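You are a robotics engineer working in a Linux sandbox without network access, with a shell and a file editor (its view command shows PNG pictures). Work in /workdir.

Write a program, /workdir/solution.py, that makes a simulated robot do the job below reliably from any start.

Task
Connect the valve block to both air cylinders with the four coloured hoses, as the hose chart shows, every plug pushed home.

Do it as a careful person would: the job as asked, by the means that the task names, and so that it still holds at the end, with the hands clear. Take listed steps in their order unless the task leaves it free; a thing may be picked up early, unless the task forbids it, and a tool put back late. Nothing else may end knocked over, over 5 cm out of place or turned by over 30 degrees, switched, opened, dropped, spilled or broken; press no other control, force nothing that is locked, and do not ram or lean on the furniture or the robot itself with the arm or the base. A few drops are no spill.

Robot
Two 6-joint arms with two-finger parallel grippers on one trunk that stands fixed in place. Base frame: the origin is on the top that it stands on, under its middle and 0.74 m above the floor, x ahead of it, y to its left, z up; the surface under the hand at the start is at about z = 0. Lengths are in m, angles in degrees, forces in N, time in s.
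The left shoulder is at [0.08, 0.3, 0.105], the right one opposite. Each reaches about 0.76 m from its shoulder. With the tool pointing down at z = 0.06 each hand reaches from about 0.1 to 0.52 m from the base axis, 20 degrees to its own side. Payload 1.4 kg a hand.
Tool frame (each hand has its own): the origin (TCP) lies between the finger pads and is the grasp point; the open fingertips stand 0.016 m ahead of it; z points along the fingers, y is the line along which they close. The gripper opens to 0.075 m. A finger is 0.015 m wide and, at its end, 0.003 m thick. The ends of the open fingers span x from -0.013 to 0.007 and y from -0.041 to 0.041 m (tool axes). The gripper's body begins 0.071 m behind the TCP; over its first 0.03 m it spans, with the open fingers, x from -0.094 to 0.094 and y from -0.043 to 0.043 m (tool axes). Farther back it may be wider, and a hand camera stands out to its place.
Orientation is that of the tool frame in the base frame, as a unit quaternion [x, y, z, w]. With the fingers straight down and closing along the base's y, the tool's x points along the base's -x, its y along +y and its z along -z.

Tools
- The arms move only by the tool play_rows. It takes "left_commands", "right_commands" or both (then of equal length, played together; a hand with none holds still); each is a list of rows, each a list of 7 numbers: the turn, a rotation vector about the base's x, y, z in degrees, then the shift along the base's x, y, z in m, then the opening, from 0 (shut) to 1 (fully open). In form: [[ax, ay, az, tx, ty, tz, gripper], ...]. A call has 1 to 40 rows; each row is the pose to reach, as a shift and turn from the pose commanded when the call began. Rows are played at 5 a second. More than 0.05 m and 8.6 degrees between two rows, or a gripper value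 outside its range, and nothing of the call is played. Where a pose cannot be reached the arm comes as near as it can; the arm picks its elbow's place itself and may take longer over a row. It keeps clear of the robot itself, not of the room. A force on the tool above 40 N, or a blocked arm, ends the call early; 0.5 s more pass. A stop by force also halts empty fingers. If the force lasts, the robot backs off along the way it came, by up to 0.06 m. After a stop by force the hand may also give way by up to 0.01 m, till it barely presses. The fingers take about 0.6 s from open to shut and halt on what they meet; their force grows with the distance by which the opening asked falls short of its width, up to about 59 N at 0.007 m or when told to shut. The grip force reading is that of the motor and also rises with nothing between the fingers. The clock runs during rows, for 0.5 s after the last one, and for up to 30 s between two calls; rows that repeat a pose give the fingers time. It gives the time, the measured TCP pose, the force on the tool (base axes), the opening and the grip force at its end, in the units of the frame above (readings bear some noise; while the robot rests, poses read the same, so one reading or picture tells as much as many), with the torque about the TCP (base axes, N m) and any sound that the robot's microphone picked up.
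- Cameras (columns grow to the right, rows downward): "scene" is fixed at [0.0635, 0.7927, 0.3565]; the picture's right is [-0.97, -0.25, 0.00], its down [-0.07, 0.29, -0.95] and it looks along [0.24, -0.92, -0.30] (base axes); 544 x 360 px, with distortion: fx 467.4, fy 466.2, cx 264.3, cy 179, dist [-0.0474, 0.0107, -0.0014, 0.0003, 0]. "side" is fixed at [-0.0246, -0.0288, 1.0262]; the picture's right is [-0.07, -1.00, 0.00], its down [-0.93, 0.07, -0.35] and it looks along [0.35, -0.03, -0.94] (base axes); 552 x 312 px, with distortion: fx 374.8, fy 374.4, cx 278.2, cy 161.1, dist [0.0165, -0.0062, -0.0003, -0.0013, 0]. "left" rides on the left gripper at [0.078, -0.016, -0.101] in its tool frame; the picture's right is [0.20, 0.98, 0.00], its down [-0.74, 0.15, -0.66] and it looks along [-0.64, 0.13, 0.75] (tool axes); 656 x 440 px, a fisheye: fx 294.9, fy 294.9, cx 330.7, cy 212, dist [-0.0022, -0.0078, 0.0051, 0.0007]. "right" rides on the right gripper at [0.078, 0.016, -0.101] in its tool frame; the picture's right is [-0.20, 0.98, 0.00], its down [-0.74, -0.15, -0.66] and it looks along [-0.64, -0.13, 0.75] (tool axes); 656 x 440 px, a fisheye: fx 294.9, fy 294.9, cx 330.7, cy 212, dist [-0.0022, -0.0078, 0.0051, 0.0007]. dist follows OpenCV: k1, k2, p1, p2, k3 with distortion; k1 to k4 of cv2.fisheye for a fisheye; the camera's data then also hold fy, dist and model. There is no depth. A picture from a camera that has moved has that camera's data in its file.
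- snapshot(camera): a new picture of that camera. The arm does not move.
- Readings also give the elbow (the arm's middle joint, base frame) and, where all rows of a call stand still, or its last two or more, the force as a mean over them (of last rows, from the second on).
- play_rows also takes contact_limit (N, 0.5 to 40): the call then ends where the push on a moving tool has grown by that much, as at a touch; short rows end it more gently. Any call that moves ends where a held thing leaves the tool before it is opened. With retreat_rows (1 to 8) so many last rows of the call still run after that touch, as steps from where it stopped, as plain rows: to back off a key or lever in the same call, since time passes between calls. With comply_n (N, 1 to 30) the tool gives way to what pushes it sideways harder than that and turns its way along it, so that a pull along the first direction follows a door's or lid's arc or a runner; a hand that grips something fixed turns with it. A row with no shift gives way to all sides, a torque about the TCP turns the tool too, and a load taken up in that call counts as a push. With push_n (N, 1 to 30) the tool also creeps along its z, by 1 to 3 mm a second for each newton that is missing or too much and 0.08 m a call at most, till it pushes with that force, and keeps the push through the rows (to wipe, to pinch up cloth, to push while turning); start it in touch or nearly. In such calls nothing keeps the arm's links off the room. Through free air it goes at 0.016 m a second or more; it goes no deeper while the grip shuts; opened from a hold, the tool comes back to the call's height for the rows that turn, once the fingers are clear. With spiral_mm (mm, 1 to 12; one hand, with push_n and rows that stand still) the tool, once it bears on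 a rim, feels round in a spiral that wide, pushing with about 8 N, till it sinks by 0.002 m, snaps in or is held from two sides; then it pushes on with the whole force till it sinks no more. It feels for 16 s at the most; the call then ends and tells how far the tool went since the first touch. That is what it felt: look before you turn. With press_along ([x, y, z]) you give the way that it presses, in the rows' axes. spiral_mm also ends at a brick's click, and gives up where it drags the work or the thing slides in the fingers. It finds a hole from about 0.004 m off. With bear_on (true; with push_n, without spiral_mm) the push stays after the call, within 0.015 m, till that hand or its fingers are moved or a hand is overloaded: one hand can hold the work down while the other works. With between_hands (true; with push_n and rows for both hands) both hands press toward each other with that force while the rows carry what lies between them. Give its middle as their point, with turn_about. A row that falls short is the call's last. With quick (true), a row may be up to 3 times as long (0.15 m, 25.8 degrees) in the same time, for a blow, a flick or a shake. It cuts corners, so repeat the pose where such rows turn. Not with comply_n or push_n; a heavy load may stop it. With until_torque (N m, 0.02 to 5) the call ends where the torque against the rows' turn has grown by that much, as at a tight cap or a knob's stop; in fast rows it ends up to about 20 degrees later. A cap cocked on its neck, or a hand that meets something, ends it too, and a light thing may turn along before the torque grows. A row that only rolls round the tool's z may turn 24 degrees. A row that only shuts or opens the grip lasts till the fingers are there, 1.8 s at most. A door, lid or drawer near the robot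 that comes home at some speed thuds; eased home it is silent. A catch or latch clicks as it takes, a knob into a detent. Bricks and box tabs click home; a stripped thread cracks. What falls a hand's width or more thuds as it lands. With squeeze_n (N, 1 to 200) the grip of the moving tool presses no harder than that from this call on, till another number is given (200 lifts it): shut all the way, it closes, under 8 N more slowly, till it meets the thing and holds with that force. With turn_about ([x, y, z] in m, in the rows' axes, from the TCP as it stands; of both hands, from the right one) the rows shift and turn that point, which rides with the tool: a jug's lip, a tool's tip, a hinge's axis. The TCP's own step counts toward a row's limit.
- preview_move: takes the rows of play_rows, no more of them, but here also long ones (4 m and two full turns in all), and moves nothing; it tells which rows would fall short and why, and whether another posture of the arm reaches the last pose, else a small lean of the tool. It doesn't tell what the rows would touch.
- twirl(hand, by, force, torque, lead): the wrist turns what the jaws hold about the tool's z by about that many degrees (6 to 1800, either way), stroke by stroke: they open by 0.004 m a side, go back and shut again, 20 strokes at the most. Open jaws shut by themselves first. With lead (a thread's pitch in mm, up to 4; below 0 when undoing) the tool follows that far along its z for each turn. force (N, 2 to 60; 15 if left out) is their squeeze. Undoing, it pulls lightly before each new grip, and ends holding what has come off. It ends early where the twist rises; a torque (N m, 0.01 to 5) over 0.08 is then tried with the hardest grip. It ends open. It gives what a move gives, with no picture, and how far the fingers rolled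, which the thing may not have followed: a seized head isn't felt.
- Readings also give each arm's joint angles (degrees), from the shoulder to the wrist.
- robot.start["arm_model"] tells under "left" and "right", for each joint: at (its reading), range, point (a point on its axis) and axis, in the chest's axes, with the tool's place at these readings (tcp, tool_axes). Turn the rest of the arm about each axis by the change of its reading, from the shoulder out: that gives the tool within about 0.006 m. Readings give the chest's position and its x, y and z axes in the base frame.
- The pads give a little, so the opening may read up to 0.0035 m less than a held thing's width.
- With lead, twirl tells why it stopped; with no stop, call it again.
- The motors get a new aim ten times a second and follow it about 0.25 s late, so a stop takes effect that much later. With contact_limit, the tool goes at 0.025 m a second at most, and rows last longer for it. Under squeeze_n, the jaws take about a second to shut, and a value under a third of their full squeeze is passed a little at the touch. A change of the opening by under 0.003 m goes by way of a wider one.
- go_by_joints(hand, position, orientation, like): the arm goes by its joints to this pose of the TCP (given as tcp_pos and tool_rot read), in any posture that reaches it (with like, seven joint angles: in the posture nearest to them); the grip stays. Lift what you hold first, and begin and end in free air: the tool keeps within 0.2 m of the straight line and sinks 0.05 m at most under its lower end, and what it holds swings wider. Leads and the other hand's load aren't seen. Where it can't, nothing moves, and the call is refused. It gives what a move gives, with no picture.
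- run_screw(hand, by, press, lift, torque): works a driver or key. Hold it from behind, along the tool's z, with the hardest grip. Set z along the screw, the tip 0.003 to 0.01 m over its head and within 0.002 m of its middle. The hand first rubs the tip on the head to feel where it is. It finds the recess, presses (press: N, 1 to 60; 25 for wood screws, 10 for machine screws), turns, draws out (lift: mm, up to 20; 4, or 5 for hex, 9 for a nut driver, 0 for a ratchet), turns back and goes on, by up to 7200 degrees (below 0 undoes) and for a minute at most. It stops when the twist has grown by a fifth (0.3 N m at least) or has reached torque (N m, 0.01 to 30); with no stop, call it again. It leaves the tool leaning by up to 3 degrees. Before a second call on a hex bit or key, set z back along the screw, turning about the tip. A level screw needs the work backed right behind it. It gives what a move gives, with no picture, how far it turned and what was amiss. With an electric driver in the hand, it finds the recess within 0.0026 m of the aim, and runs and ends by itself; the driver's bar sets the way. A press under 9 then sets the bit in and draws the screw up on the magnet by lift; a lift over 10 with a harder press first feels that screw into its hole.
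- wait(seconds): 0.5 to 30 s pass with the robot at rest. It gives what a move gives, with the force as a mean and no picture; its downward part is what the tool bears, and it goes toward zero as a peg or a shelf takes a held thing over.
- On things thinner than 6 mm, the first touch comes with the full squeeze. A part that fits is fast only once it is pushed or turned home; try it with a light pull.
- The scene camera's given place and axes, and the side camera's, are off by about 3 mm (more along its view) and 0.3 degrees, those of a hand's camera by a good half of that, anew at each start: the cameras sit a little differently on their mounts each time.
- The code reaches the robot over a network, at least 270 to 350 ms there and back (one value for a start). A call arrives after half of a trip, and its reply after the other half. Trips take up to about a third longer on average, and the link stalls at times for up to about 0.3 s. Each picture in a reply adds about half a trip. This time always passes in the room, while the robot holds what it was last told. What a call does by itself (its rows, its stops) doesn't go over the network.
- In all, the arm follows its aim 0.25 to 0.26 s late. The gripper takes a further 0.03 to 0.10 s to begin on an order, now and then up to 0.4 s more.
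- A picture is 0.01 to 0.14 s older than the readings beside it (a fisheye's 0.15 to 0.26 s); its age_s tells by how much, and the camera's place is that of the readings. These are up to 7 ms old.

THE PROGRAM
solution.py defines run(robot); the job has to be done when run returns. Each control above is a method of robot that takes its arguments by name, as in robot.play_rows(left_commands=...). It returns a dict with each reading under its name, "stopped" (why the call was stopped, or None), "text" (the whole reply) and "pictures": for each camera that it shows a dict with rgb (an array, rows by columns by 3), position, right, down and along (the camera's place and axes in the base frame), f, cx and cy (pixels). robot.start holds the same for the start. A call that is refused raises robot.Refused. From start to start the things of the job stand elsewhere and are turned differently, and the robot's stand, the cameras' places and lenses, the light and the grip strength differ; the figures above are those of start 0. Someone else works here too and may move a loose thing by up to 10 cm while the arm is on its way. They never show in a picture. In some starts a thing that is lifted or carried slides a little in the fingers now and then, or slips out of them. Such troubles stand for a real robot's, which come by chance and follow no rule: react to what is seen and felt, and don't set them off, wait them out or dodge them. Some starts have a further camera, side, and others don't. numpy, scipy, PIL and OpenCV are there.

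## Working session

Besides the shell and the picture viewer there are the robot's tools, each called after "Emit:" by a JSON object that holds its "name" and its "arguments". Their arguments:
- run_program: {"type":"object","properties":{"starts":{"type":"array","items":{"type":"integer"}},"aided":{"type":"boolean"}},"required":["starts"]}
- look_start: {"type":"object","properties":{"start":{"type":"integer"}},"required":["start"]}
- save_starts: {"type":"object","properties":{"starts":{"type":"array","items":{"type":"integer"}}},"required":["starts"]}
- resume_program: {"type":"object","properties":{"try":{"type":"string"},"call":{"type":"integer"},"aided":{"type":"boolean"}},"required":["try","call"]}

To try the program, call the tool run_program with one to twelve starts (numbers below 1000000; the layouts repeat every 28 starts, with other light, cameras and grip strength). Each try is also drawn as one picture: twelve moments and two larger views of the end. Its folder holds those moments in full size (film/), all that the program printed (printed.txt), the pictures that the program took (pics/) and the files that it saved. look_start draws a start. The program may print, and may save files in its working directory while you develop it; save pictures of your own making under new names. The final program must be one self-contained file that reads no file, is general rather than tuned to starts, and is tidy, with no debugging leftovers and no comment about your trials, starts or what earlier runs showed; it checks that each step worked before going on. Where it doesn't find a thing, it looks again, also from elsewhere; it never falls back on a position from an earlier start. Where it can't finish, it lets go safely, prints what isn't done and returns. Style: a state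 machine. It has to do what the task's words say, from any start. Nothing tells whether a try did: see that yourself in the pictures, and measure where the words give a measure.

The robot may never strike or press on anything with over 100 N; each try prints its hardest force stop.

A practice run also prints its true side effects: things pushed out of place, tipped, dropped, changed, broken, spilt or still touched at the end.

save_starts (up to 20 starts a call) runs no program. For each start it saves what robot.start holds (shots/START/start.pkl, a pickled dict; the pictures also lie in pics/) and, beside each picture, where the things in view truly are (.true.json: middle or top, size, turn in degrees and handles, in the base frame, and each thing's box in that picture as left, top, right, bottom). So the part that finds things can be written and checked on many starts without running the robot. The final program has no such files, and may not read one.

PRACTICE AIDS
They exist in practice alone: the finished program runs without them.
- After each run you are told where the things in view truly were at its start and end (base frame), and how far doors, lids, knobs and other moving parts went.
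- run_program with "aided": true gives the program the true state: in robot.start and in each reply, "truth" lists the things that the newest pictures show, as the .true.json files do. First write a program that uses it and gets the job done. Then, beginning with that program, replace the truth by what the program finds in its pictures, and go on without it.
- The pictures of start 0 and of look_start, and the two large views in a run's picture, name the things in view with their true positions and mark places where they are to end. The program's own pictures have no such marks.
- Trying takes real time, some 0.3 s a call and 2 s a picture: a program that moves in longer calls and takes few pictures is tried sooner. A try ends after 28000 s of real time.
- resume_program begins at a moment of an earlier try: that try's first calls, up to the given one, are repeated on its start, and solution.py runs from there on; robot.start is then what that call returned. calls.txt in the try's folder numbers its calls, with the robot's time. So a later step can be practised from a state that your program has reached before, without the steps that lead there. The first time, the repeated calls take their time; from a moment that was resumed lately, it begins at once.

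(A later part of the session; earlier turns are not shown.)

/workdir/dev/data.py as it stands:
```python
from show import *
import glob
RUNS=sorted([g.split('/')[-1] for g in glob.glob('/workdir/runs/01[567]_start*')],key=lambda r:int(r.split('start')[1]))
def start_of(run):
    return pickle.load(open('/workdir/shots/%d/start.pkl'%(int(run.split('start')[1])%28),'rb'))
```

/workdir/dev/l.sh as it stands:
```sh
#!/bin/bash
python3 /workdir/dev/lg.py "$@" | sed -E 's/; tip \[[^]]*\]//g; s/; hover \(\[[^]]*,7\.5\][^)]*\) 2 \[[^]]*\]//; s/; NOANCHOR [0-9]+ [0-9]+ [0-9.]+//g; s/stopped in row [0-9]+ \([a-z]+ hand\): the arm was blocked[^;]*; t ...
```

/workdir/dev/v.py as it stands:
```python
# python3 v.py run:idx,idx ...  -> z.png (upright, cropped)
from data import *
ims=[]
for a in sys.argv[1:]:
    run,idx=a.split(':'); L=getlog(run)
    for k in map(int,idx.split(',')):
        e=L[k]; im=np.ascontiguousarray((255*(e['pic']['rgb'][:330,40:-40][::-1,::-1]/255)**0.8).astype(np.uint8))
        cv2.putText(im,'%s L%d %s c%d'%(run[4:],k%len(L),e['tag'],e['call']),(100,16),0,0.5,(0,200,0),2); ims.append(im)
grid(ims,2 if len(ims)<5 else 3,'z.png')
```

View /workdir/dev/z.png

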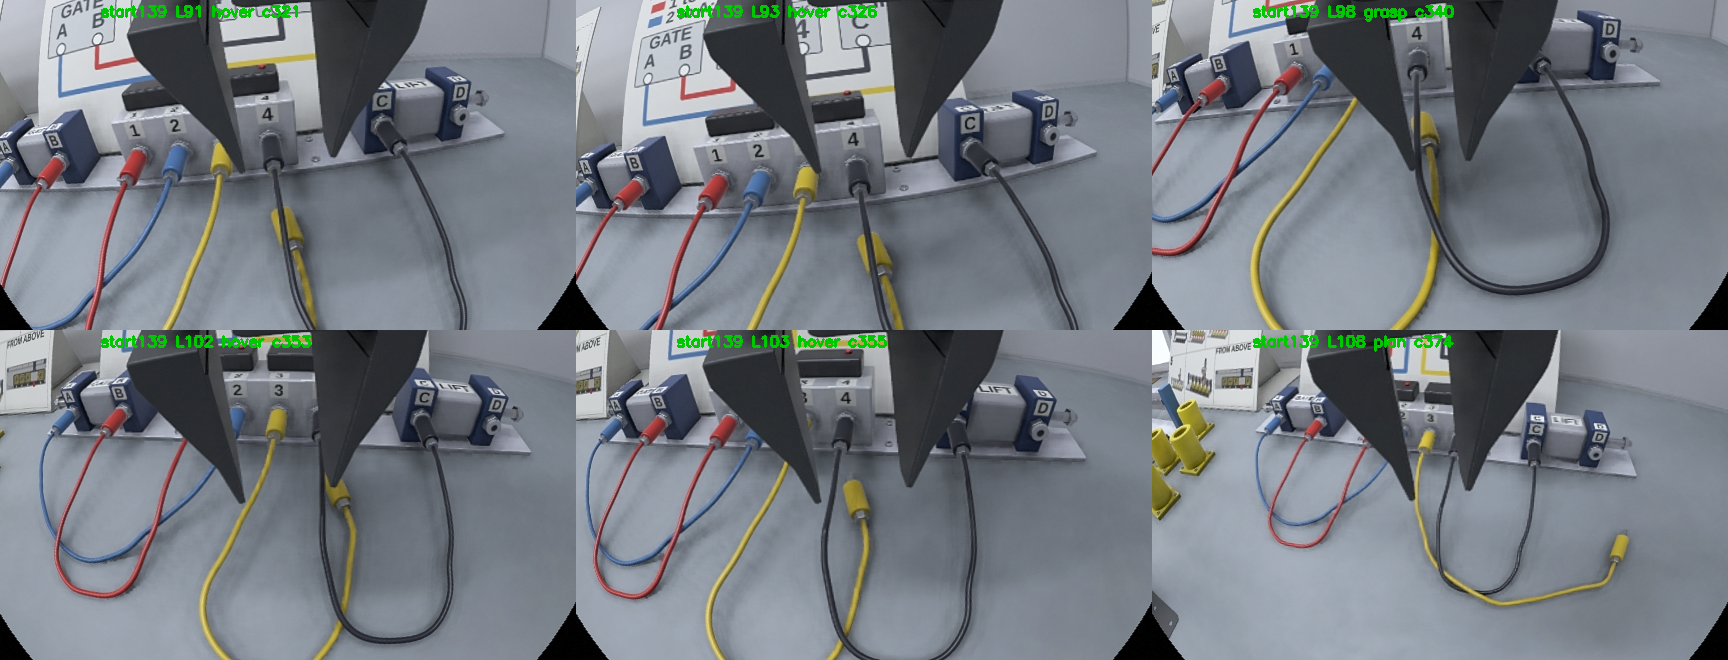

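Emit:
{"name": "run_program", "arguments": {"starts": [172,178,200,206,168,169,173,174,182,183,185,189], "aided": true}}

```text
start 172: the program ran to its end; ended at 818 s after 378 calls; force stops 0; side effects: none; picture: runs/034_start172/film.png
truly, at the start (base frame, m): yellow air hose middle [0.345, 0.31, 0.004]; yellow hose plug middle [0.457, 0.293, 0.008], turned -120.0 degrees; yellow hose plug middle [0.417, 0.223, 0.008], turned -120.0 degrees; blue air hose middle [0.397, 0.204, 0.003]; blue hose plug middle [0.491, 0.142, 0.008], turned -144.0 degrees; blue hose plug middle [0.426, 0.095, 0.008], turned -144.0 degrees; black air hose middle [0.252, 0.079, 0.003]; black hose plug middle [0.364, 0.062, 0.008], turned -120.0 degrees; black hose plug middle [0.324, -0.008, 0.008], turned -120.0 degrees; red air hose middle [0.167, 0.058, 0.005]; red hose plug middle [0.277, 0.034, 0.007], turned -122.0 degrees; red hose plug middle [0.234, -0.032, 0.007], turned -123.0 degrees; small yellow cylinder middle [0.566, 0.403, 0.035], turned -141.0 degrees; small yellow cylinder middle [0.633, 0.336, 0.035], turned -128.0 degrees; small yellow cylinder middle [0.615, 0.481, 0.035], turned -131.0 degrees; small yellow cylinder middle [0.682, 0.414, 0.035], turned -138.0 degrees
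truly, at the end (base frame, m): yellow air hose middle [0.279, -0.011, 0.023]; yellow hose plug middle [0.417, -0.004, 0.036], turned -135.0 degrees; yellow hose plug middle [0.271, -0.151, 0.036], turned -135.0 degrees; blue air hose middle [0.451, 0.159, 0.017]; blue hose plug middle [0.589, 0.168, 0.036], turned -135.0 degrees; blue hose plug middle [0.443, 0.021, 0.036], turned -135.0 degrees; black air hose middle [0.288, 0.013, 0.017]; black hose plug middle [0.392, -0.03, 0.036], turned -135.0 degrees; black hose plug middle [0.327, -0.094, 0.036], turned -135.0 degrees; red air hose middle [0.428, 0.153, 0.018]; red hose plug middle [0.532, 0.111, 0.036], turned -135.0 degrees; red hose plug middle [0.468, 0.047, 0.036], turned -135.0 degrees; small yellow cylinder middle [0.566, 0.403, 0.035], turned -141.0 degrees; small yellow cylinder middle [0.633, 0.336, 0.035], turned -128.0 degrees; small yellow cylinder middle [0.615, 0.481, 0.035], turned -131.0 degrees
1234ABCD 12

start 178: the program ran to its end; ended at 1465 s after 706 calls; force stops 0; side effects: none; picture: runs/034_start178/film.png
truly, at the start (base frame, m): yellow air hose middle [0.349, 0.287, 0.004]; yellow hose plug middle [0.462, 0.283, 0.008], turned -113.0 degrees; yellow hose plug middle [0.431, 0.209, 0.008], turned -112.0 degrees; blue air hose middle [0.432, 0.21, 0.003]; blue hose plug middle [0.534, 0.163, 0.008], turned -136.0 degrees; blue hose plug middle [0.477, 0.107, 0.008], turned -136.0 degrees; black air hose middle [0.299, 0.19, 0.003]; black hose plug middle [0.389, 0.122, 0.008], turned -148.0 degrees; black hose plug middle [0.321, 0.08, 0.008], turned -148.0 degrees; red air hose middle [0.091, -0.105, 0.003]; red hose plug middle [0.201,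 -0.082, 0.008], turned -99.0 degrees; red hose plug middle [0.188, -0.161, 0.008], turned -99.0 degrees; small yellow cylinder middle [0.566, 0.403, 0.035], turned -141.0 degrees; small yellow cylinder middle [0.633, 0.336, 0.035], turned -128.0 degrees; hose chart middle [0.548, -0.116, 0.133], turned -135.0 degrees; small yellow cylinder middle [0.615, 0.481, 0.035], turned -131.0 degrees
truly, at the end (base frame, m): yellow air hose middle [0.28, -0.011, 0.021]; yellow hose plug middle [0.417, -0.004, 0.036], turned -135.0 degrees; yellow hose plug middle [0.271, -0.151, 0.036], turned -135.0 degrees; blue air hose middle [0.452, 0.16, 0.017]; blue hose plug middle [0.589, 0.168, 0.036], turned -135.0 degrees; blue hose plug middle [0.443, 0.022, 0.036], turned -135.0 degrees; black air hose middle [0.367, 0.007, 0.033]; black hose plug middle [0.391, -0.029, 0.036], turned -135.0 degrees; black hose plug middle [0.327, -0.094, 0.036], turned -136.0 degrees; red air hose middle [0.415, 0.107, 0.021]; red hose plug middle [0.532, 0.111, 0.036], turned -135.0 degrees; red hose plug middle [0.468, 0.047, 0.036], turned -135.0 degrees; small yellow cylinder middle [0.566, 0.403, 0.035], turned -141.0 degrees; hose chart middle [0.548, -0.116, 0.133], turned -135.0 degrees; small yellow cylinder middle [0.633, 0.336, 0.035], turned -128.0 degrees; small yellow cylinder middle [0.615, 0.481, 0.035], turned -131.0 degrees
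1234ABCD 16

start 200: the program ran to its end; ended at 880 s after 387 calls; force stops 0; side effects: none; picture: runs/034_start200/film.png
truly, at the start (base frame, m): yellow air hose middle [0.345, 0.31, 0.004]; yellow hose plug middle [0.457, 0.293, 0.008], turned -120.0 degrees; yellow hose plug middle [0.417, 0.223, 0.008], turned -120.0 degrees; blue air hose middle [0.397, 0.204, 0.003]; blue hose plug middle [0.491, 0.142, 0.008], turned -144.0 degrees; blue hose plug middle [0.426, 0.095, 0.008], turned -144.0 degrees; black air hose middle [0.252, 0.079, 0.003]; black hose plug middle [0.364, 0.062, 0.008], turned -120.0 degrees; black hose plug middle [0.324, -0.008, 0.008], turned -120.0 degrees; red air hose middle [0.167, 0.058, 0.005]; red hose plug middle [0.277, 0.034, 0.007], turned -122.0 degrees; red hose plug middle [0.234, -0.032, 0.007], turned -123.0 degrees; small yellow cylinder middle [0.566, 0.403, 0.035], turned -141.0 degrees; small yellow cylinder middle [0.633, 0.336, 0.035], turned -128.0 degrees; small yellow cylinder middle [0.615, 0.481, 0.035], turned -131.0 degrees; small yellow cylinder middle [0.682, 0.414, 0.035], turned -138.0 degrees
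truly, at the end (base frame, m): yellow air hose middle [0.279, -0.011, 0.022]; yellow hose plug middle [0.417, -0.004, 0.036], turned -135.0 degrees; yellow hose plug middle [0.271, -0.15, 0.036], turned -135.0 degrees; blue air hose middle [0.451, 0.159, 0.018]; blue hose plug middle [0.589, 0.168, 0.036], turned -135.0 degrees; blue hose plug middle [0.443, 0.021, 0.036], turned -135.0 degrees; black air hose middle [0.286, 0.011, 0.018]; black hose plug middle [0.392, -0.03, 0.036], turned -135.0 degrees; black hose plug middle [0.327, -0.094, 0.036], turned -135.0 degrees; red air hose middle [0.428, 0.153, 0.018]; red hose plug middle [0.532, 0.111, 0.036], turned -135.0 degrees; red hose plug middle [0.468, 0.047, 0.036], turned -135.0 degrees; small yellow cylinder middle [0.566, 0.403, 0.035], turned -141.0 degrees; small yellow cylinder middle [0.633, 0.336, 0.035], turned -128.0 degrees; small yellow cylinder middle [0.615, 0.481, 0.035], turned -131.0 degrees
1234ABCD 12

start 206: the program ran to its end; ended at 955 s after 444 calls; force stops 0; side effects: none; picture: runs/034_start206/film.png
truly, at the start (base frame, m): yellow air hose middle [0.349, 0.287, 0.004]; yellow hose plug middle [0.462, 0.283, 0.008], turned -113.0 degrees; yellow hose plug middle [0.431, 0.209, 0.008], turned -112.0 degrees; blue air hose middle [0.432, 0.21, 0.003]; blue hose plug middle [0.534, 0.163, 0.008], turned -136.0 degrees; blue hose plug middle [0.477, 0.107, 0.008], turned -136.0 degrees; black air hose middle [0.299, 0.19, 0.003]; black hose plug middle [0.389, 0.122, 0.008], turned -148.0 degrees; black hose plug middle [0.321, 0.08, 0.008], turned -148.0 degrees; red air hose middle [0.091, -0.105, 0.003]; red hose plug middle [0.201, -0.082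, 0.008], turned -99.0 degrees; red hose plug middle [0.188, -0.161, 0.008], turned -99.0 degrees; small yellow cylinder middle [0.566, 0.403, 0.035], turned -141.0 degrees; small yellow cylinder middle [0.633, 0.336, 0.035], turned -128.0 degrees; hose chart middle [0.548, -0.116, 0.133], turned -135.0 degrees; small yellow cylinder middle [0.615, 0.481, 0.035], turned -131.0 degrees
truly, at the end (base frame, m): yellow air hose middle [0.279, -0.011, 0.023]; yellow hose plug middle [0.416, -0.004, 0.036], turned -135.0 degrees; yellow hose plug middle [0.271, -0.151, 0.036], turned -135.0 degrees; blue air hose middle [0.451, 0.159, 0.018]; blue hose plug middle [0.589, 0.168, 0.036], turned -135.0 degrees; blue hose plug middle [0.443, 0.021, 0.036], turned -135.0 degrees; black air hose middle [0.286, 0.01, 0.018]; black hose plug middle [0.392, -0.03, 0.036], turned -135.0 degrees; black hose plug middle [0.327, -0.094, 0.036], turned -135.0 degrees; red air hose middle [0.427, 0.152, 0.019]; red hose plug middle [0.532, 0.112, 0.036], turned -135.0 degrees; red hose plug middle [0.468, 0.047, 0.036], turned -135.0 degrees; small yellow cylinder middle [0.566, 0.403, 0.035], turned -141.0 degrees; hose chart middle [0.548, -0.116, 0.133], turned -135.0 degrees; small yellow cylinder middle [0.615, 0.481, 0.035], turned -131.0 degrees; small yellow cylinder middle [0.633, 0.336, 0.035], turned -128.0 degrees
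1234ABCD 13

start 168: the program ran to its end; ended at 893 s after 409 calls; force stops 0; side effects: none; picture: runs/034_start168/film.png
truly, at the start (base frame, m): yellow air hose middle [0.218, 0.183, 0.003]; yellow hose plug middle [0.329, 0.164, 0.008], turned -121.0 degrees; yellow hose plug middle [0.288, 0.095, 0.008], turned -121.0 degrees; blue air hose middle [0.285, -0.012, 0.003]; blue hose plug middle [0.398, -0.003, 0.008], turned -106.0 degrees; blue hose plug middle [0.376, -0.08, 0.008], turned -106.0 degrees; black air hose middle [0.304, -0.148, 0.003]; black hose plug middle [0.414, -0.12, 0.008], turned -97.0 degrees; black hose plug middle [0.405, -0.199, 0.008], turned -97.0 degrees; red air hose middle [0.191, -0.303, 0.003]; red hose plug middle [0.281, -0.235, 0.008], turned -74.0 degrees; red hose plug middle [0.303, -0.312, 0.008], turned -74.0 degrees; small yellow cylinder middle [0.36, 0.285, 0.035], turned -83.0 degrees; small yellow cylinder middle [0.435, 0.375, 0.035], turned -88.0 degrees; small yellow cylinder middle [0.34, 0.375, 0.035], turned -93.0 degrees; small yellow cylinder middle [0.265, 0.285, 0.035], turned -96.0 degrees
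truly, at the end (base frame, m): yellow air hose middle [0.355, -0.21, 0.023]; yellow hose plug middle [0.448, -0.108, 0.036], turned -90.0 degrees; yellow hose plug middle [0.448, -0.315, 0.036], turned -90.0 degrees; blue air hose middle [0.356, 0.032, 0.017]; blue hose plug middle [0.448, 0.135, 0.036], turned -90.0 degrees; blue hose plug middle [0.448, -0.072, 0.036], turned -91.0 degrees; black air hose middle [0.347, -0.176, 0.018]; black hose plug middle [0.448, -0.144, 0.036], turned -90.0 degrees; black hose plug middle [0.448, -0.235, 0.036], turned -91.0 degrees; red air hose middle [0.345, 0.01, 0.018]; red hose plug middle [0.448, 0.055, 0.036], turned -90.0 degrees; red hose plug middle [0.447, -0.036, 0.036], turned -90.0 degrees; small yellow cylinder middle [0.245, 0.375, 0.035], turned -86.0 degrees; small yellow cylinder middle [0.265, 0.285, 0.035], turned -96.0 degrees; small yellow cylinder middle [0.34, 0.375, 0.035], turned -93.0 degrees; small yellow cylinder middle [0.36, 0.285, 0.035], turned -83.0 degrees
1234ABCD 12

start 169: the program ran to its end; ended at 1016 s after 458 calls; force stops 0; side effects: none; picture: runs/034_start169/film.png
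truly, at the start (base frame, m): yellow air hose middle [0.175, 0.202, 0.003]; yellow hose plug middle [0.279, 0.245, 0.008], turned -88.0 degrees; yellow hose plug middle [0.281, 0.165, 0.008], turned -88.0 degrees; blue air hose middle [0.156, -0.039, 0.003]; blue hose plug middle [0.261, 0.004, 0.008], turned -89.0 degrees; blue hose plug middle [0.262, -0.079, 0.008], turned -90.0 degrees; black air hose middle [0.246, 0.036, 0.003]; black hose plug middle [0.357, 0.057, 0.008], turned -100.0 degrees; black hose plug middle [0.343, -0.022, 0.008], turned -100.0 degrees; red air hose middle [0.17, -0.218, 0.003]; red hose plug middle [0.254, -0.142, 0.008], turned -69.0 degrees; red hose plug middle [0.283, -0.217, 0.008], turned -69.0 degrees; small yellow cylinder middle [0.31, 0.385, 0.035], turned -83.0 degrees; small yellow cylinder middle [0.385, 0.475, 0.035], turned -88.0 degrees; small yellow cylinder middle [0.215, 0.385, 0.035], turned -96.0 degrees; small yellow cylinder middle [0.29, 0.475, 0.035], turned -93.0 degrees
truly, at the end (base frame, m): yellow air hose middle [0.306, -0.099, 0.024]; yellow hose plug middle [0.398, -0.008, 0.036], turned -90.0 degrees; yellow hose plug middle [0.398, -0.215, 0.036], turned -92.0 degrees; blue air hose middle [0.307, 0.13, 0.017]; blue hose plug middle [0.398, 0.235, 0.036], turned -90.0 degrees; blue hose plug middle [0.398, 0.028, 0.036], turned -90.0 degrees; black air hose middle [0.294, -0.091, 0.018]; black hose plug middle [0.398, -0.044, 0.036], turned -90.0 degrees; black hose plug middle [0.398, -0.135, 0.036], turned -90.0 degrees; red air hose middle [0.295, 0.11, 0.018]; red hose plug middle [0.398, 0.155, 0.036], turned -90.0 degrees; red hose plug middle [0.397, 0.064, 0.036], turned -90.0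 degrees; small yellow cylinder middle [0.215, 0.385, 0.035], turned -96.0 degrees; small yellow cylinder middle [0.31, 0.385, 0.035], turned -83.0 degrees; small yellow cylinder middle [0.195, 0.475, 0.035], turned -86.0 degrees; small yellow cylinder middle [0.29, 0.475, 0.035], turned -93.0 degrees
1234ABCD 16

start 173: the program ran to its end; ended at 937 s after 428 calls; force stops 0; side effects: none; picture: runs/034_start173/film.png
truly, at the start (base frame, m): yellow air hose middle [0.241, 0.252, 0.003]; yellow hose plug middle [0.354, 0.255, 0.008], turned -109.0 degrees; yellow hose plug middle [0.327, 0.18, 0.008], turned -109.0 degrees; blue air hose middle [0.196, 0.061, 0.003]; blue hose plug middle [0.3, 0.104, 0.008], turned -88.0 degrees; blue hose plug middle [0.303, 0.024, 0.008], turned -88.0 degrees; black air hose middle [0.202, -0.074, 0.003]; black hose plug middle [0.29, -0.033, 0.008], turned -70.0 degrees; black hose plug middle [0.317, -0.108, 0.008], turned -70.0 degrees; red air hose middle [0.131, -0.13, 0.003]; red hose plug middle [0.242, -0.145, 0.008], turned -119.0 degrees; red hose plug middle [0.204, -0.215, 0.008], turned -119.0 degrees; small yellow cylinder middle [0.31, 0.385, 0.035], turned -83.0 degrees; small yellow cylinder middle [0.385, 0.475, 0.035], turned -88.0 degrees; small yellow cylinder middle [0.215, 0.385, 0.035], turned -96.0 degrees; small yellow cylinder middle [0.29, 0.475, 0.035], turned -93.0 degrees
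truly, at the end (base frame, m): yellow air hose middle [0.306, -0.111, 0.022]; yellow hose plug middle [0.398, -0.008, 0.036], turned -90.0 degrees; yellow hose plug middle [0.398, -0.215, 0.036], turned -90.0 degrees; blue air hose middle [0.307, 0.132, 0.018]; blue hose plug middle [0.398, 0.235, 0.036], turned -90.0 degrees; blue hose plug middle [0.398, 0.028, 0.036], turned -90.0 degrees; black air hose middle [0.301, -0.062, 0.018]; black hose plug middle [0.398, -0.044, 0.036], turned -91.0 degrees; black hose plug middle [0.398, -0.135, 0.036], turned -90.0 degrees; red air hose middle [0.295, 0.115, 0.018]; red hose plug middle [0.398, 0.155, 0.036], turned -90.0 degrees; red hose plug middle [0.398, 0.064, 0.036], turned -90.0 degrees; small yellow cylinder middle [0.215, 0.385, 0.035], turned -96.0 degrees; small yellow cylinder middle [0.31, 0.385, 0.035], turned -83.0 degrees; small yellow cylinder middle [0.195, 0.475, 0.035], turned -86.0 degrees; small yellow cylinder middle [0.29, 0.475, 0.035], turned -93.0 degrees
1234ABCD 12

start 174: the program ran to its end; ended at 1226 s after 533 calls; force stops 0; side effects: none; picture: runs/034_start174/film.png
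truly, at the start (base frame, m): yellow air hose middle [0.243, 0.146, 0.003]; yellow hose plug middle [0.357, 0.159, 0.008], turned -104.0 degrees; yellow hose plug middle [0.333, 0.082, 0.008], turned -102.0 degrees; blue air hose middle [0.219, 0.08, 0.004]; blue hose plug middle [0.325, 0.119, 0.007], turned -90.0 degrees; blue hose plug middle [0.325, 0.039, 0.007], turned -90.0 degrees; black air hose middle [0.242, -0.035, 0.003]; black hose plug middle [0.354, -0.04, 0.008], turned -113.0 degrees; black hose plug middle [0.323, -0.113, 0.008], turned -113.0 degrees; red air hose middle [0.233, -0.225, 0.003]; red hose plug middle [0.327, -0.163, 0.008], turned -77.0 degrees; red hose plug middle [0.345, -0.241, 0.008], turned -77.0 degrees; small yellow cylinder middle [0.31, 0.385, 0.035], turned -83.0 degrees; small yellow cylinder middle [0.385, 0.475, 0.035], turned -88.0 degrees; small yellow cylinder middle [0.215, 0.385, 0.035], turned -96.0 degrees; small yellow cylinder middle [0.29, 0.475, 0.035], turned -93.0 degrees
truly, at the end (base frame, m): yellow air hose middle [0.335, -0.071, 0.033]; yellow hose plug middle [0.397, -0.008, 0.036], turned -91.0 degrees; yellow hose plug middle [0.398, -0.214, 0.036], turned -93.0 degrees; blue air hose middle [0.338, 0.099, 0.033]; blue hose plug middle [0.398, 0.235, 0.036], turned 88.0 degrees; blue hose plug middle [0.398, 0.028, 0.036], turned 90.0 degrees; black air hose middle [0.295, -0.09, 0.017]; black hose plug middle [0.398, -0.044, 0.036], turned -90.0 degrees; black hose plug middle [0.398, -0.135, 0.036], turned -90.0 degrees; red air hose middle [0.294, 0.11, 0.018]; red hose plug middle [0.397, 0.155, 0.036], turned -90.0 degrees; red hose plug middle [0.397, 0.064, 0.036], turned -90.0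 degrees; small yellow cylinder middle [0.215, 0.385, 0.035], turned -96.0 degrees; small yellow cylinder middle [0.31, 0.385, 0.035], turned -83.0 degrees; small yellow cylinder middle [0.195, 0.475, 0.035], turned -86.0 degrees; small yellow cylinder middle [0.29, 0.475, 0.035], turned -93.0 degrees
1234ABCD 23

start 182: the program ran to its end; ended at 975 s after 440 calls; force stops 0; side effects: none; picture: runs/034_start182/film.png
truly, at the start (base frame, m): yellow air hose middle [0.224, 0.133, 0.003]; yellow hose plug middle [0.337, 0.137, 0.008], turned -109.0 degrees; yellow hose plug middle [0.311, 0.062, 0.008], turned -109.0 degrees; blue air hose middle [0.221, 0.002, 0.003]; blue hose plug middle [0.333, 0.015, 0.008], turned -104.0 degrees; blue hose plug middle [0.313, -0.063, 0.008], turned -104.0 degrees; black air hose middle [0.293, -0.187, 0.003]; black hose plug middle [0.38, -0.115, 0.008], turned -71.0 degrees; black hose plug middle [0.406, -0.191, 0.008], turned -71.0 degrees; red air hose middle [0.202, -0.329, 0.003]; red hose plug middle [0.295, -0.265, 0.008], turned -76.0 degrees; red hose plug middle [0.313, -0.343, 0.008], turned -76.0 degrees; small yellow cylinder middle [0.36, 0.285, 0.035], turned -83.0 degrees; small yellow cylinder middle [0.435, 0.375, 0.035], turned -88.0 degrees; small yellow cylinder middle [0.34, 0.375, 0.035], turned -93.0 degrees; small yellow cylinder middle [0.265, 0.285, 0.035], turned -96.0 degrees
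truly, at the end (base frame, m): yellow air hose middle [0.355, -0.211, 0.021]; yellow hose plug middle [0.448, -0.108, 0.036], turned -90.0 degrees; yellow hose plug middle [0.448, -0.315, 0.036], turned -90.0 degrees; blue air hose middle [0.357, 0.032, 0.018]; blue hose plug middle [0.448, 0.135, 0.036], turned -90.0 degrees; blue hose plug middle [0.448, -0.072, 0.036], turned -90.0 degrees; black air hose middle [0.344, -0.191, 0.019]; black hose plug middle [0.448, -0.144, 0.036], turned -90.0 degrees; black hose plug middle [0.448, -0.235, 0.036], turned -90.0 degrees; red air hose middle [0.345, 0.01, 0.018]; red hose plug middle [0.448, 0.055, 0.036], turned -90.0 degrees; red hose plug middle [0.448, -0.036, 0.036], turned -90.0 degrees; small yellow cylinder middle [0.245, 0.375, 0.035], turned -86.0 degrees; small yellow cylinder middle [0.265, 0.285, 0.035], turned -96.0 degrees; small yellow cylinder middle [0.34, 0.375, 0.035], turned -93.0 degrees; small yellow cylinder middle [0.36, 0.285, 0.035], turned -83.0 degrees
1234ABCD 12

start 183: the program ran to its end; ended at 824 s after 372 calls; force stops 0; side effects: none; picture: runs/034_start183/film.png
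truly, at the start (base frame, m): yellow air hose middle [0.205, 0.226, 0.003]; yellow hose plug middle [0.317, 0.236, 0.008], turned -106.0 degrees; yellow hose plug middle [0.296, 0.159, 0.008], turned -106.0 degrees; blue air hose middle [0.199, 0.042, 0.003]; blue hose plug middle [0.29, 0.109, 0.008], turned -74.0 degrees; blue hose plug middle [0.312, 0.032, 0.008], turned -74.0 degrees; black air hose middle [0.253, -0.066, 0.003]; black hose plug middle [0.354, -0.017, 0.008], turned -85.0 degrees; black hose plug middle [0.361, -0.097, 0.008], turned -85.0 degrees; red air hose middle [0.159, -0.111, 0.004]; red hose plug middle [0.253, -0.049, 0.008], turned -78.0 degrees; red hose plug middle [0.27, -0.127, 0.008], turned -78.0 degrees; small yellow cylinder middle [0.31, 0.385, 0.035], turned -83.0 degrees; small yellow cylinder middle [0.385, 0.475, 0.035], turned -88.0 degrees; small yellow cylinder middle [0.215, 0.385, 0.035], turned -96.0 degrees; small yellow cylinder middle [0.29, 0.475, 0.035], turned -93.0 degrees
truly, at the end (base frame, m): yellow air hose middle [0.305, -0.11, 0.023]; yellow hose plug middle [0.398, -0.008, 0.036], turned -90.0 degrees; yellow hose plug middle [0.398, -0.215, 0.036], turned -90.0 degrees; blue air hose middle [0.306, 0.132, 0.018]; blue hose plug middle [0.398, 0.235, 0.036], turned -90.0 degrees; blue hose plug middle [0.398, 0.028, 0.036], turned -91.0 degrees; black air hose middle [0.295, -0.089, 0.017]; black hose plug middle [0.398, -0.044, 0.036], turned -90.0 degrees; black hose plug middle [0.398, -0.135, 0.036], turned -90.0 degrees; red air hose middle [0.295, 0.11, 0.018]; red hose plug middle [0.398, 0.155, 0.036], turned -90.0 degrees; red hose plug middle [0.398, 0.064, 0.036], turned -90.0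 degrees; small yellow cylinder middle [0.215, 0.385, 0.035], turned -96.0 degrees; small yellow cylinder middle [0.31, 0.385, 0.035], turned -83.0 degrees; small yellow cylinder middle [0.195, 0.475, 0.035], turned -86.0 degrees; small yellow cylinder middle [0.29, 0.475, 0.035], turned -93.0 degrees
1234ABCD 11

start 185: the program ran to its end; ended at 857 s after 393 calls; force stops 0; side effects: none; picture: runs/034_start185/film.png
truly, at the start (base frame, m): yellow air hose middle [0.241, 0.393, 0.003]; yellow hose plug middle [0.353, 0.41, 0.008], turned -102.0 degrees; yellow hose plug middle [0.336, 0.332, 0.008], turned -102.0 degrees; blue air hose middle [0.19, 0.181, 0.003]; blue hose plug middle [0.284, 0.242, 0.008], turned -78.0 degrees; blue hose plug middle [0.301, 0.164, 0.008], turned -78.0 degrees; black air hose middle [0.244, -0.026, 0.003]; black hose plug middle [0.322, 0.054, 0.008], turned -65.0 degrees; black hose plug middle [0.356, -0.018, 0.008], turned -65.0 degrees; red air hose middle [0.163, -0.065, 0.004]; red hose plug middle [0.221, 0.032, 0.008], turned -51.0 degrees; red hose plug middle [0.27, -0.029, 0.008], turned -53.0 degrees; small yellow cylinder middle [0.31, 0.485, 0.035], turned -83.0 degrees; hose chart middle [0.579, 0.125, 0.133], turned -88.0 degrees; small yellow cylinder middle [0.215, 0.485, 0.035], turned -96.0 degrees; small yellow cylinder middle [0.385, 0.575, 0.035], turned -88.0 degrees
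truly, at the end (base frame, m): yellow air hose middle [0.305, -0.01, 0.023]; yellow hose plug middle [0.398, 0.092, 0.036], turned -90.0 degrees; yellow hose plug middle [0.398, -0.115, 0.036], turned -90.0 degrees; blue air hose middle [0.307, 0.233, 0.018]; blue hose plug middle [0.398, 0.335, 0.036], turned -90.0 degrees; blue hose plug middle [0.398, 0.128, 0.036], turned -90.0 degrees; black air hose middle [0.295, 0.011, 0.018]; black hose plug middle [0.398, 0.056, 0.036], turned -90.0 degrees; black hose plug middle [0.398, -0.035, 0.036], turned -90.0 degrees; red air hose middle [0.295, 0.21, 0.018]; red hose plug middle [0.397, 0.255, 0.036], turned -90.0 degrees; red hose plug middle [0.398, 0.164, 0.036], turned -90.0 degrees; small yellow cylinder middle [0.215, 0.485, 0.035], turned -96.0 degrees; small yellow cylinder middle [0.31, 0.485, 0.035], turned -83.0 degrees; small yellow cylinder middle [0.195, 0.575, 0.035], turned -86.0 degrees; small yellow cylinder middle [0.29, 0.575, 0.035], turned -93.0 degrees
1234ABCD 12

start 189: the program ran to its end; ended at 1400 s after 625 calls; force stops 0; side effects: none; picture: runs/034_start189/film.png
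truly, at the start (base frame, m): yellow air hose middle [0.184, 0.259, 0.003]; yellow hose plug middle [0.297, 0.266, 0.008], turned -107.0 degrees; yellow hose plug middle [0.273, 0.19, 0.008], turned -107.0 degrees; blue air hose middle [0.162, -0.069, 0.004]; blue hose plug middle [0.237, 0.011, 0.007], turned -64.0 degrees; blue hose plug middle [0.278, -0.061, 0.007], turned -70.0 degrees; black air hose middle [0.239, -0.041, 0.005]; black hose plug middle [0.336, 0.021, 0.008], turned -81.0 degrees; black hose plug middle [0.349, -0.058, 0.008], turned -81.0 degrees; red air hose middle [0.113, -0.093, 0.003]; red hose plug middle [0.217, -0.052, 0.008], turned -86.0 degrees; red hose plug middle [0.219, -0.128, 0.008], turned -88.0 degrees; small yellow cylinder middle [0.31, 0.385, 0.035], turned -83.0 degrees; small yellow cylinder middle [0.385, 0.475, 0.035], turned -88.0 degrees; small yellow cylinder middle [0.215, 0.385, 0.035], turned -96.0 degrees; small yellow cylinder middle [0.29, 0.475, 0.035], turned -93.0 degrees
truly, at the end (base frame, m): yellow air hose middle [0.307, -0.11, 0.018]; yellow hose plug middle [0.398, -0.008, 0.036], turned -90.0 degrees; yellow hose plug middle [0.398, -0.215, 0.036], turned -90.0 degrees; blue air hose middle [0.34, 0.114, 0.036]; blue hose plug middle [0.398, 0.235, 0.036], turned -88.0 degrees; blue hose plug middle [0.398, 0.028, 0.036], turned -87.0 degrees; black air hose middle [0.343, -0.023, 0.029]; black hose plug middle [0.397, -0.044, 0.036], turned -91.0 degrees; black hose plug middle [0.398, -0.135, 0.036], turned -91.0 degrees; red air hose middle [0.296, 0.1, 0.019]; red hose plug middle [0.398, 0.155, 0.036], turned -90.0 degrees; red hose plug middle [0.398, 0.064, 0.036], turned -90.0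 degrees; small yellow cylinder middle [0.215, 0.385, 0.035], turned -96.0 degrees; small yellow cylinder middle [0.31, 0.385, 0.035], turned -83.0 degrees; small yellow cylinder middle [0.195, 0.475, 0.035], turned -86.0 degrees; small yellow cylinder middle [0.29, 0.475, 0.035], turned -93.0 degrees
1234ABCD 24
```

```bash
cd /workdir/dev; W=230 bash l.sh 034_start178 034_start174 034_start189 2>&1 | head -80
```

```text
== 034_start178
start
left bla(-141,-30,-22|0.77) 22/6/0 -> C L15
left bla(-112,48,53|0.76) 22/6/0 -> 4 L26
left yel(-155,143,20|0.96) 10/-8/0 -> ([-180,70],0) L34
left blu(-49,183,2|0.97) 27/6/0 -> A L40; first fit 0.71 [4.3,-0.2,8.5] -1.7; held 0.63 [-20.1,-3.1,-2.6,-0.6,4.5,-0.4]; bad hold True
left blu(-116,220,26|0.41) 27/6/0 -> A L55
left blu(-56,108,-8|0.72) 22/6/0 -> 2 L63
left yel(-181,74,2|0.96) 20/55/0 -> ([-160,30],0) L71; grip 2.1
left red(-107,-228,35|0.94) 10/-8/0 -> ([-110,-10],0) L77; down [-1.4,-0.1,2.7]
left red(-111,-9,22|0.69) 22/6/0 -> B L83
left red(-124,-98,-74|0.95) 22/6/0 -> 1 L93; ## 343 768.5 BLOCKED; slipped 13.4; EXC push_home Lost; RESYNC True [-0.7 -0.3 -0.1 -1.6 0.8 -0.6]
left yel(-186,212,39|0.71) 10/-8/0 -> ([-220,80],0) L107
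left yel(-167,29,8|0.88) 22/6/0 -> ([-160,-200],0) L113
left yel(-219,35,64|0.87) 22/6/0 -> 3 L119; colour 0.54; ## 431 943.1 BLOCKED; slipped 13.5; EXC push_home Lost; RESYNC True [-0.6 -0.1 -0.5 -4. 0.8 -0.1]; port 3 0.97 -3.8; push 14 4.6 False; rock 4.7 False; pull -16.8; ...
left yel(-151,-193,-41|1.00) 22/6/0 -> D L157; down [2.3,-0.9,1.8]; push 14 16.6 False; push 18 17.7 False; ## 569 1193.6 BLOCKED; slipped 13.6; EXC push_home Lost; RESYNC True [-0.7 -0.7 -0.4 -1.2 0.7 0. ]; port 3 6.1 None; port 
left yel(-131,-28,61|0.91) 22/6/0 -> 3 L177; push 14 12.6 False; rock 13.6 False; ## 619 1289.4 BLOCKED; slipped 13.6; EXC push_home Lost; RESYNC True [-0.7 -1.5 1. -4.8 0.4 -0.3]; port 3 0.85 -3.0; free fit 0.41 0.57 [13.1,2.0,1.
left yel(-57,-4,57|0.70) 22/6/0 -> 3 L194; down [2.8,-0.3,6.3]; first fit 0.67 [6.9,-0.7,15.5] -0.4; held 0.63 [-4.5,-0.9,-0.5,-0.2,1.3,0.3]; held 0.57 [4.9,1.0,0.6,0.1,-1.4,1.0]; push 14 14.1 False; ## 671 1390.4 BLOCKED; slipped
== 034_start174
start
right red(-80,-173,11|0.89) 22/6/0 -> ([-160,-200],0) L5
right bla(-63,-44,-17|0.51) 22/6/0 -> 4 L11
right bla(-83,-127,-18|0.86) 22/6/0 -> C L21
left yel(-79,73,-14|0.93) 22/6/0 -> ([-120,-110],0) L33; down [-2.0,1.0,-0.5]
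left yel(-65,139,35|0.96) 22/6/0 -> 3 L39; free fit 0.76 0.88 [-0.9,-0.4,0.0,-0.1,-0.2,3.5]; ## 141 316.7 stopped in row 9 (left hand): the held thing left the tool; th; slipped 0.0; EXC lift Lost; RESYNC True [0.3 0.1 0.1 0.2 0.2
left yel(-84,128,32|0.97) 17/6/0 -> 3 L45; free fit 0.69 0.83 [-0.9,-0.3,0.0,-0.1,-0.2,3.3]
right yel(-117,-114,-35|0.87) 22/6/0 -> D L55
left blu(-100,55,42|0.91) 22/6/0 -> A L64; hover None; EXC hover Lost
left blu(-85,10,31|1.00) 22/6/0 -> 2 L67
right red(-159,-201,18|1.00) 6/6/0 -> ([-170,20],0) L75
left red(-169,22,25|0.89) 22/6/0 -> B L81
left red(-179,-85,-85|1.00) 22/6/0 -> 1 L92; down [-0.8,0.9,4.0]; first fit 0.99 [3.2,0.2,14.5] 3.5
left blu(-134,-65,-20|0.61) 10/0/0 -> ([-130,230],-20) L112; hover ([-138.9,-56.9,21.1] -20.00 0.51) 2 [-4.0,-4.0,0.0]; down [-0.7,0.3,-2.2]; grip 1.5; held back [19.3,-27.8,-1.6]; EXC lay_down Lost
left blu*(-70,41,89|0.70) 8/45/1 -> ([-170,230],40) L121; hover ([-72.7,36.6,17.1] 82.87 0.84) 2 [-3.7,-3.6,0.0]; down [0.8,-2.1,2.3]; grip 0.2; EXC grasp Lost
right blu(-88,31,126|0.72) 17/6/0 -> ([-190,180],40) L126; hover ([-99.6,35.2,7.5] 107.09 0.55) 1 [0.0,0.0,0.0]; changed True; EXC hover Lost
right blu*(-99,35,107|0.55) 10/42/0 -> ([-200,170],40) L128; hover ([-95.4,37.0,7.5] 120.96 0.48) 1 [0.0,0.0,0.0]; down [2.8,1.6,3.3]; grip 0.0; EXC grasp Lost
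right blu(-92,32,120|0.61) 10/-8/0 -> ([-230,130],40) L134; held back [12.2,-19.8,-4.3]; EXC lay_down Lost
right blu(-200,98,98|0.79) 22/6/0 -> ([-120,120],0) L140
left blu(-126,114,26|0.65) 22/6/0 -> A L146; free fit 0.45 0.70 [3.3,0.2,0.6,0.1,0.6,-0.2]
== 034_start189
start
right blu(-133,-73,19|0.91) 22/6/0 -> ([-140,-170],0) L5; down [-0.8,-0.0,3.8]
right red(-195,-109,-20|0.96) 22/6/0 -> ([-160,50],0) L11
right red(-187,-124,-36|1.00) 22/6/0 -> ([-220,-180],0) L19; down [-0.0,0.2,4.6]
right bla(-181,-58,40|0.87) 22/6/0 -> 4 L25
right bla(-65,-155,0|0.70) 22/6/0 -> C L35
left yel(-138,185,-17|0.77) 22/6/0 -> ([-190,160],0) L43
left red(-199,-8,26|1.00) 22/6/0 -> B L51; down [1.3,0.1,4.1]
left blu(-21,109,-4|0.89) 10/42/0 -> ([-110,20],0) L62; grip 1.2
left red(-159,-97,-72|0.83) 22/6/0 -> 1 L69; down [0.2,-1.2,4.9]; first fit 0.72 [2.1,0.5,15.4] 6.3; push 14 17.5 False; push 18 20.4 False; ## 274 634.7 stopped in row 4 (left hand): the arm was blocked (hand on som; slipped 13.6
left blu(-26,-16,-38|0.82) 22/6/0 -> ([-140,140],0) L85; changed True; EXC hover Lost
left blu*(-24,-18,-43|0.76) 10/42/0 -> ([-140,200],0) L87; down [0.7,-0.5,7.1]; EXC grasp Lost
left blu*(-24,-18,-43|0.76) 20/55/0 -> ([-110,200],0) L90; EXC hover OutOfReach
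left blu*(-24,-18,-43|0.76) 10/42/0 -> ([-140,200],0) L93; hover ([-21.8,-21.8,7.5] -37.01 0.77) 1 [0.0,0.0,0.0]; down [-1.2,0.2,6.7]; EXC grasp Lost
left blu*(-24,-18,-43|0.76) 20/55/0 -> ([-120,190],0) L97; grip 2.2
left blu(-108,167,-17|0.95) 22/6/0 -> A L104
left blu(-57,-54,-151|0.86) -15/-8/0 -> ([-150,20],0) L114; RESYNC False [-0. 2.7 -4.8 4.5 0.9 0.6]; hover None; EXC hover Lost
left blu*(-65,-48,-114|0.61) 10/42/0 -> ([-140,-20],0) L116; hover ([-63.8,-51.9,7.5] -123.82 0.45) 1 [0.0,0.0,0.0]; down [2.8,-0.3,9.0]; EXC grasp Lost
left blu*(-65,-48,-114|0.61) 20/55/0 -> ([-110,-30],0) L120; hover ([-69.5,-35.4,15.7] -133.14 0.48) 2 [-4.3,0.2,0.0]; down [2.5,-0.8,4.6]; grip 1.3; held back [-7.1,-9.4,-10.8]; EXC lift Lost; RESYNC False [ 2.9 -0.9 0.8 -0.1 2.6
right blu(-111,-4,-179|0.87) 8/0/1 -> ([-240,20],0) L126; held back [36.9,2.5,0.8]; EXC lay_down Lost
left blu(-187,25,-77|0.70) 22/6/0 -> 2 L132
left yel(-119,257,-10|0.88) 6/6/0 -> ([-140,200],0) L140
left yel(-194,144,-25|1.00) 17/6/0 -> ([-140,-90],0) L147
right yel(-168,133,52|0.99) 22/6/0 -> 3 L153; down [0.3,-0.5,2.3]; first fit 0.68 [-2.8,-0.2,14.0] 0.4
right yel(-130,-108,-49|1.00) 22/6/0 -> D L164; first fit 0.65 [-2.2,-0.3,10.0] 3.8; push 14 17.8 False; ## 605 1351.8 BLOCKED; slipped 13.4; EXC push_home Lost; RESYNC True [-0.2 0.3 -0.6 -0.9 1.1 -0.2]
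```

```bash
cd /workdir/dev; grep -v "    look [0-9]* [lr] " ../runs/034_start178/dbg.txt | awk '/^DO left yel\(-219,35/{f=1} f{print}' | grep -v "hover\|down\|colour\|first fit\|held 0\|RESYNC\|slipped\|EXC push\|PLUGS" | sed -E 's/stopped in row.*/STOP/' | cut -c1-90 | tr '\n' ';' | sed -E 's/ +/ /g; s/DO/\nDO/g'; python3 v.py 034_start178:33,82,120,125,127,156,175,193,-1
```

```text
DO left yel(-219,35,64|0.87) 22/6/0 -> 3 call 390 look 119 t 868 cpu 1.0; grip 13.6mm; tip [2.5, 0.8, 1.4]; LOOK 126 l 195 0.85 [-0. 0.3 -0.2] [-2. 0.1 -0.3]; tip [2.4, 0.8, 1.8]; LOOK 127 l 195 0.85 [-0. 0.3 -0.1] [-2. -0.1 -0.4]; tip [2.4, 0.9, 0.8]; LOOK 128 l 197 0.86 [-0. 0.3 -0.1] [-2.2 -0.1 -0.7]; tip [2.3, 0.9, 1.0]; LOOK 129 l 193 0.85 [-0. 0.4 -0.2] [-2.3 0.1 -0.5]; tip [2.2, 0.5, 1.1]; LOOK 130 l 192 0.84 [ 0. 0.4 -0.2] [-2. -0.2 -0.5]; tip [6.2, 0.5, -2.2]; ## 431 943.1 STOP; port 3 0.97 -3.8mm; grip 13.4mm; push 14 4.6mm False; rock 4.7mm False; pull -16.8mm; tip [1.7, 0.4, -0.1]; LOOK 136 l 193 0.85 [ 0. 0.3 -0.1] [-2. 0.2 -0.2]; tip [3.5, 0.1, -1.0]; LOOK 137 l 193 0.85 [-0. 0.3 -0.1] [-2. 0.1 -0.2]; tip [3.8, 0.2, -0.9]; LOOK 138 l 189 0.85 [ 0. 0.3 -0.1] [-2.2 -0.1 -0.1]; tip [3.7, 0.1, -0.9]; LOOK 139 l 187 0.84 [-0.1 0.2 -0.2] [-2.4 0.2 -0.1]; tip [3.9, 0.2, -0.9]; LOOK 140 l 187 0.84 [-0.1 0.3 -0.1] [-2.1 -0. -0.1]; tip [4.0, 0.1, -0.9]; LOOK 141 l 191 0.86 [-0. 0.3 -0.1] [-2.3 -0.2 -0.2]; tip [4.2, 0.2, -0.9]; LOOK 142 l 189 0.85 [-0. 0.4 -0.1] [-2.2 0.1 -0.2]; tip [4.3, 0.1, -0.8]; LOOK 143 l 191 0.86 [-0.1 0.3 -0.2] [-2.2 0.3 -0.3]; tip [4.2, 0.2, -0.7]; tip [2.1, 0.3, -0.1]; LOOK 146 l 193 0.85 [-0. 0.3 -0.1] [-2.1 0.4 0.2]; tip [3.8, 0.1, -0.7]; LOOK 147 l 193 0.85 [ 0.1 0.4 -0. ] [-2. 0. 0.2]; tip [3.8, 0.1, -0.7]; LOOK 148 l 189 0.85 [ 0. 0.3 -0.1] [-2.2 0.4 -0.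 ]; tip [3.9, 0.2, -0.7]; tip [4.2, 0.2, -0.6]; LOOK 150 l 187 0.84 [ 0.1 0.3 -0.1] [-2.1 0. -0.2]; tip [4.5, 0.1, -0.6]; LOOK 151 l 189 0.84 [-0. 0.3 0. ] [-2. 0.1 -0.2]; tip [4.5, 0.2, -0.6]; LOOK 152 l 195 0.87 [-0. 0.3 -0. ] [-2.2 0.1 -0.1]; tip [4.6, 0.2, -0.6]; LOOK 153 l 194 0.87 [-0. 0.3 -0.1] [-2.2 0.2 -0.2]; tip [4.7, 0.2, -0.6];
DO left yel(-151,-193,-41|1.00) 22/6/0 -> D call 527 look 157 t 1115 cpu 0.1; grip 13.3mm; LOOK 161 l 126 0.55 [ 0.1 0.5 -0.2] [-0.9 0.2 -1.5]; LOOK 162 l 126 0.65 [-0. 0.5 -0.1] [-0.9 0.2 -1.9]; tip [8.9, 1.1, -1.6]; push 14 18.2mm True; pull 10.9mm; port D 0.98 13.4mm; port C 1.16 13.2mm; port 4 0.98 12.6mm; grip 13.6mm; push 14 16.6mm False; push 18 17.7mm False; ## 569 1193.6 STOP; port 4 0.98 13.2mm; port 3 6.1mm None; port 3 5.7mm None; port 3 7.6mm None; port 3 4.6mm None; port 3 11.0mm None;
DO left yel(-131,-28,61|0.91) 22/6/0 -> 3 call 587 look 177 t 1229 cpu 0.2; grip 13.6mm; tip [1.0, 0.5, 1.3]; LOOK 184 l 179 0.82 [-0.1 0.3 0.1] [-2.1 -0.2 -0.8]; tip [4.5, 0.3, -0.9]; tip [5.4, 0.2, -0.9]; push 14 12.6mm False; rock 13.6mm False; ## 619 1289.4 STOP; port 3 0.85 -3.0mm; grip 13.2mm; free fit 0.41 0.57 [13.1, 2.0, 1.7, 0.3, -4.1, 4.9]; ## 630 1310.3 STOP; port 3 8.5mm None; port 3 5.2mm None; port 3 7.6mm None; port 3 5.2mm None; port 3 10.4mm None;
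DO left yel(-57,-4,57|0.70) 22/6/0 -> 3 call 643 look 194 t 1338 cpu 0.2; grip 13.5mm; LOOK 200 l 193 0.86 [ 0.2 0.2 -0.1] [-2. 0.1 -0.5]; tip [0.0, 0.5, 0.5]; LOOK 201 l 186 0.81 [ 0.1 0.3 -0.1] [-2.3 -0.1 -0.7]; tip [8.4, -1.7, 0.2]; push 14 14.1mm False; ## 671 1390.4 STOP; port 3 0.86 13.6mm; port 2 0.97 13.0mm; port 1 0.97 12.6mm; grip 13.5mm; push 14 17.0mm False; ## 687 1419.8 STOP; port 1 0.98 13.4mm; port 2 0.97 12.8mm; port 3 0.88 13.4mm; port 4 1.02 13.0mm; port C 1.12 13.2mm; port D 0.98 13.6mm; port B 0.97 13.2mm; port A 0.97 13.2mm;
```

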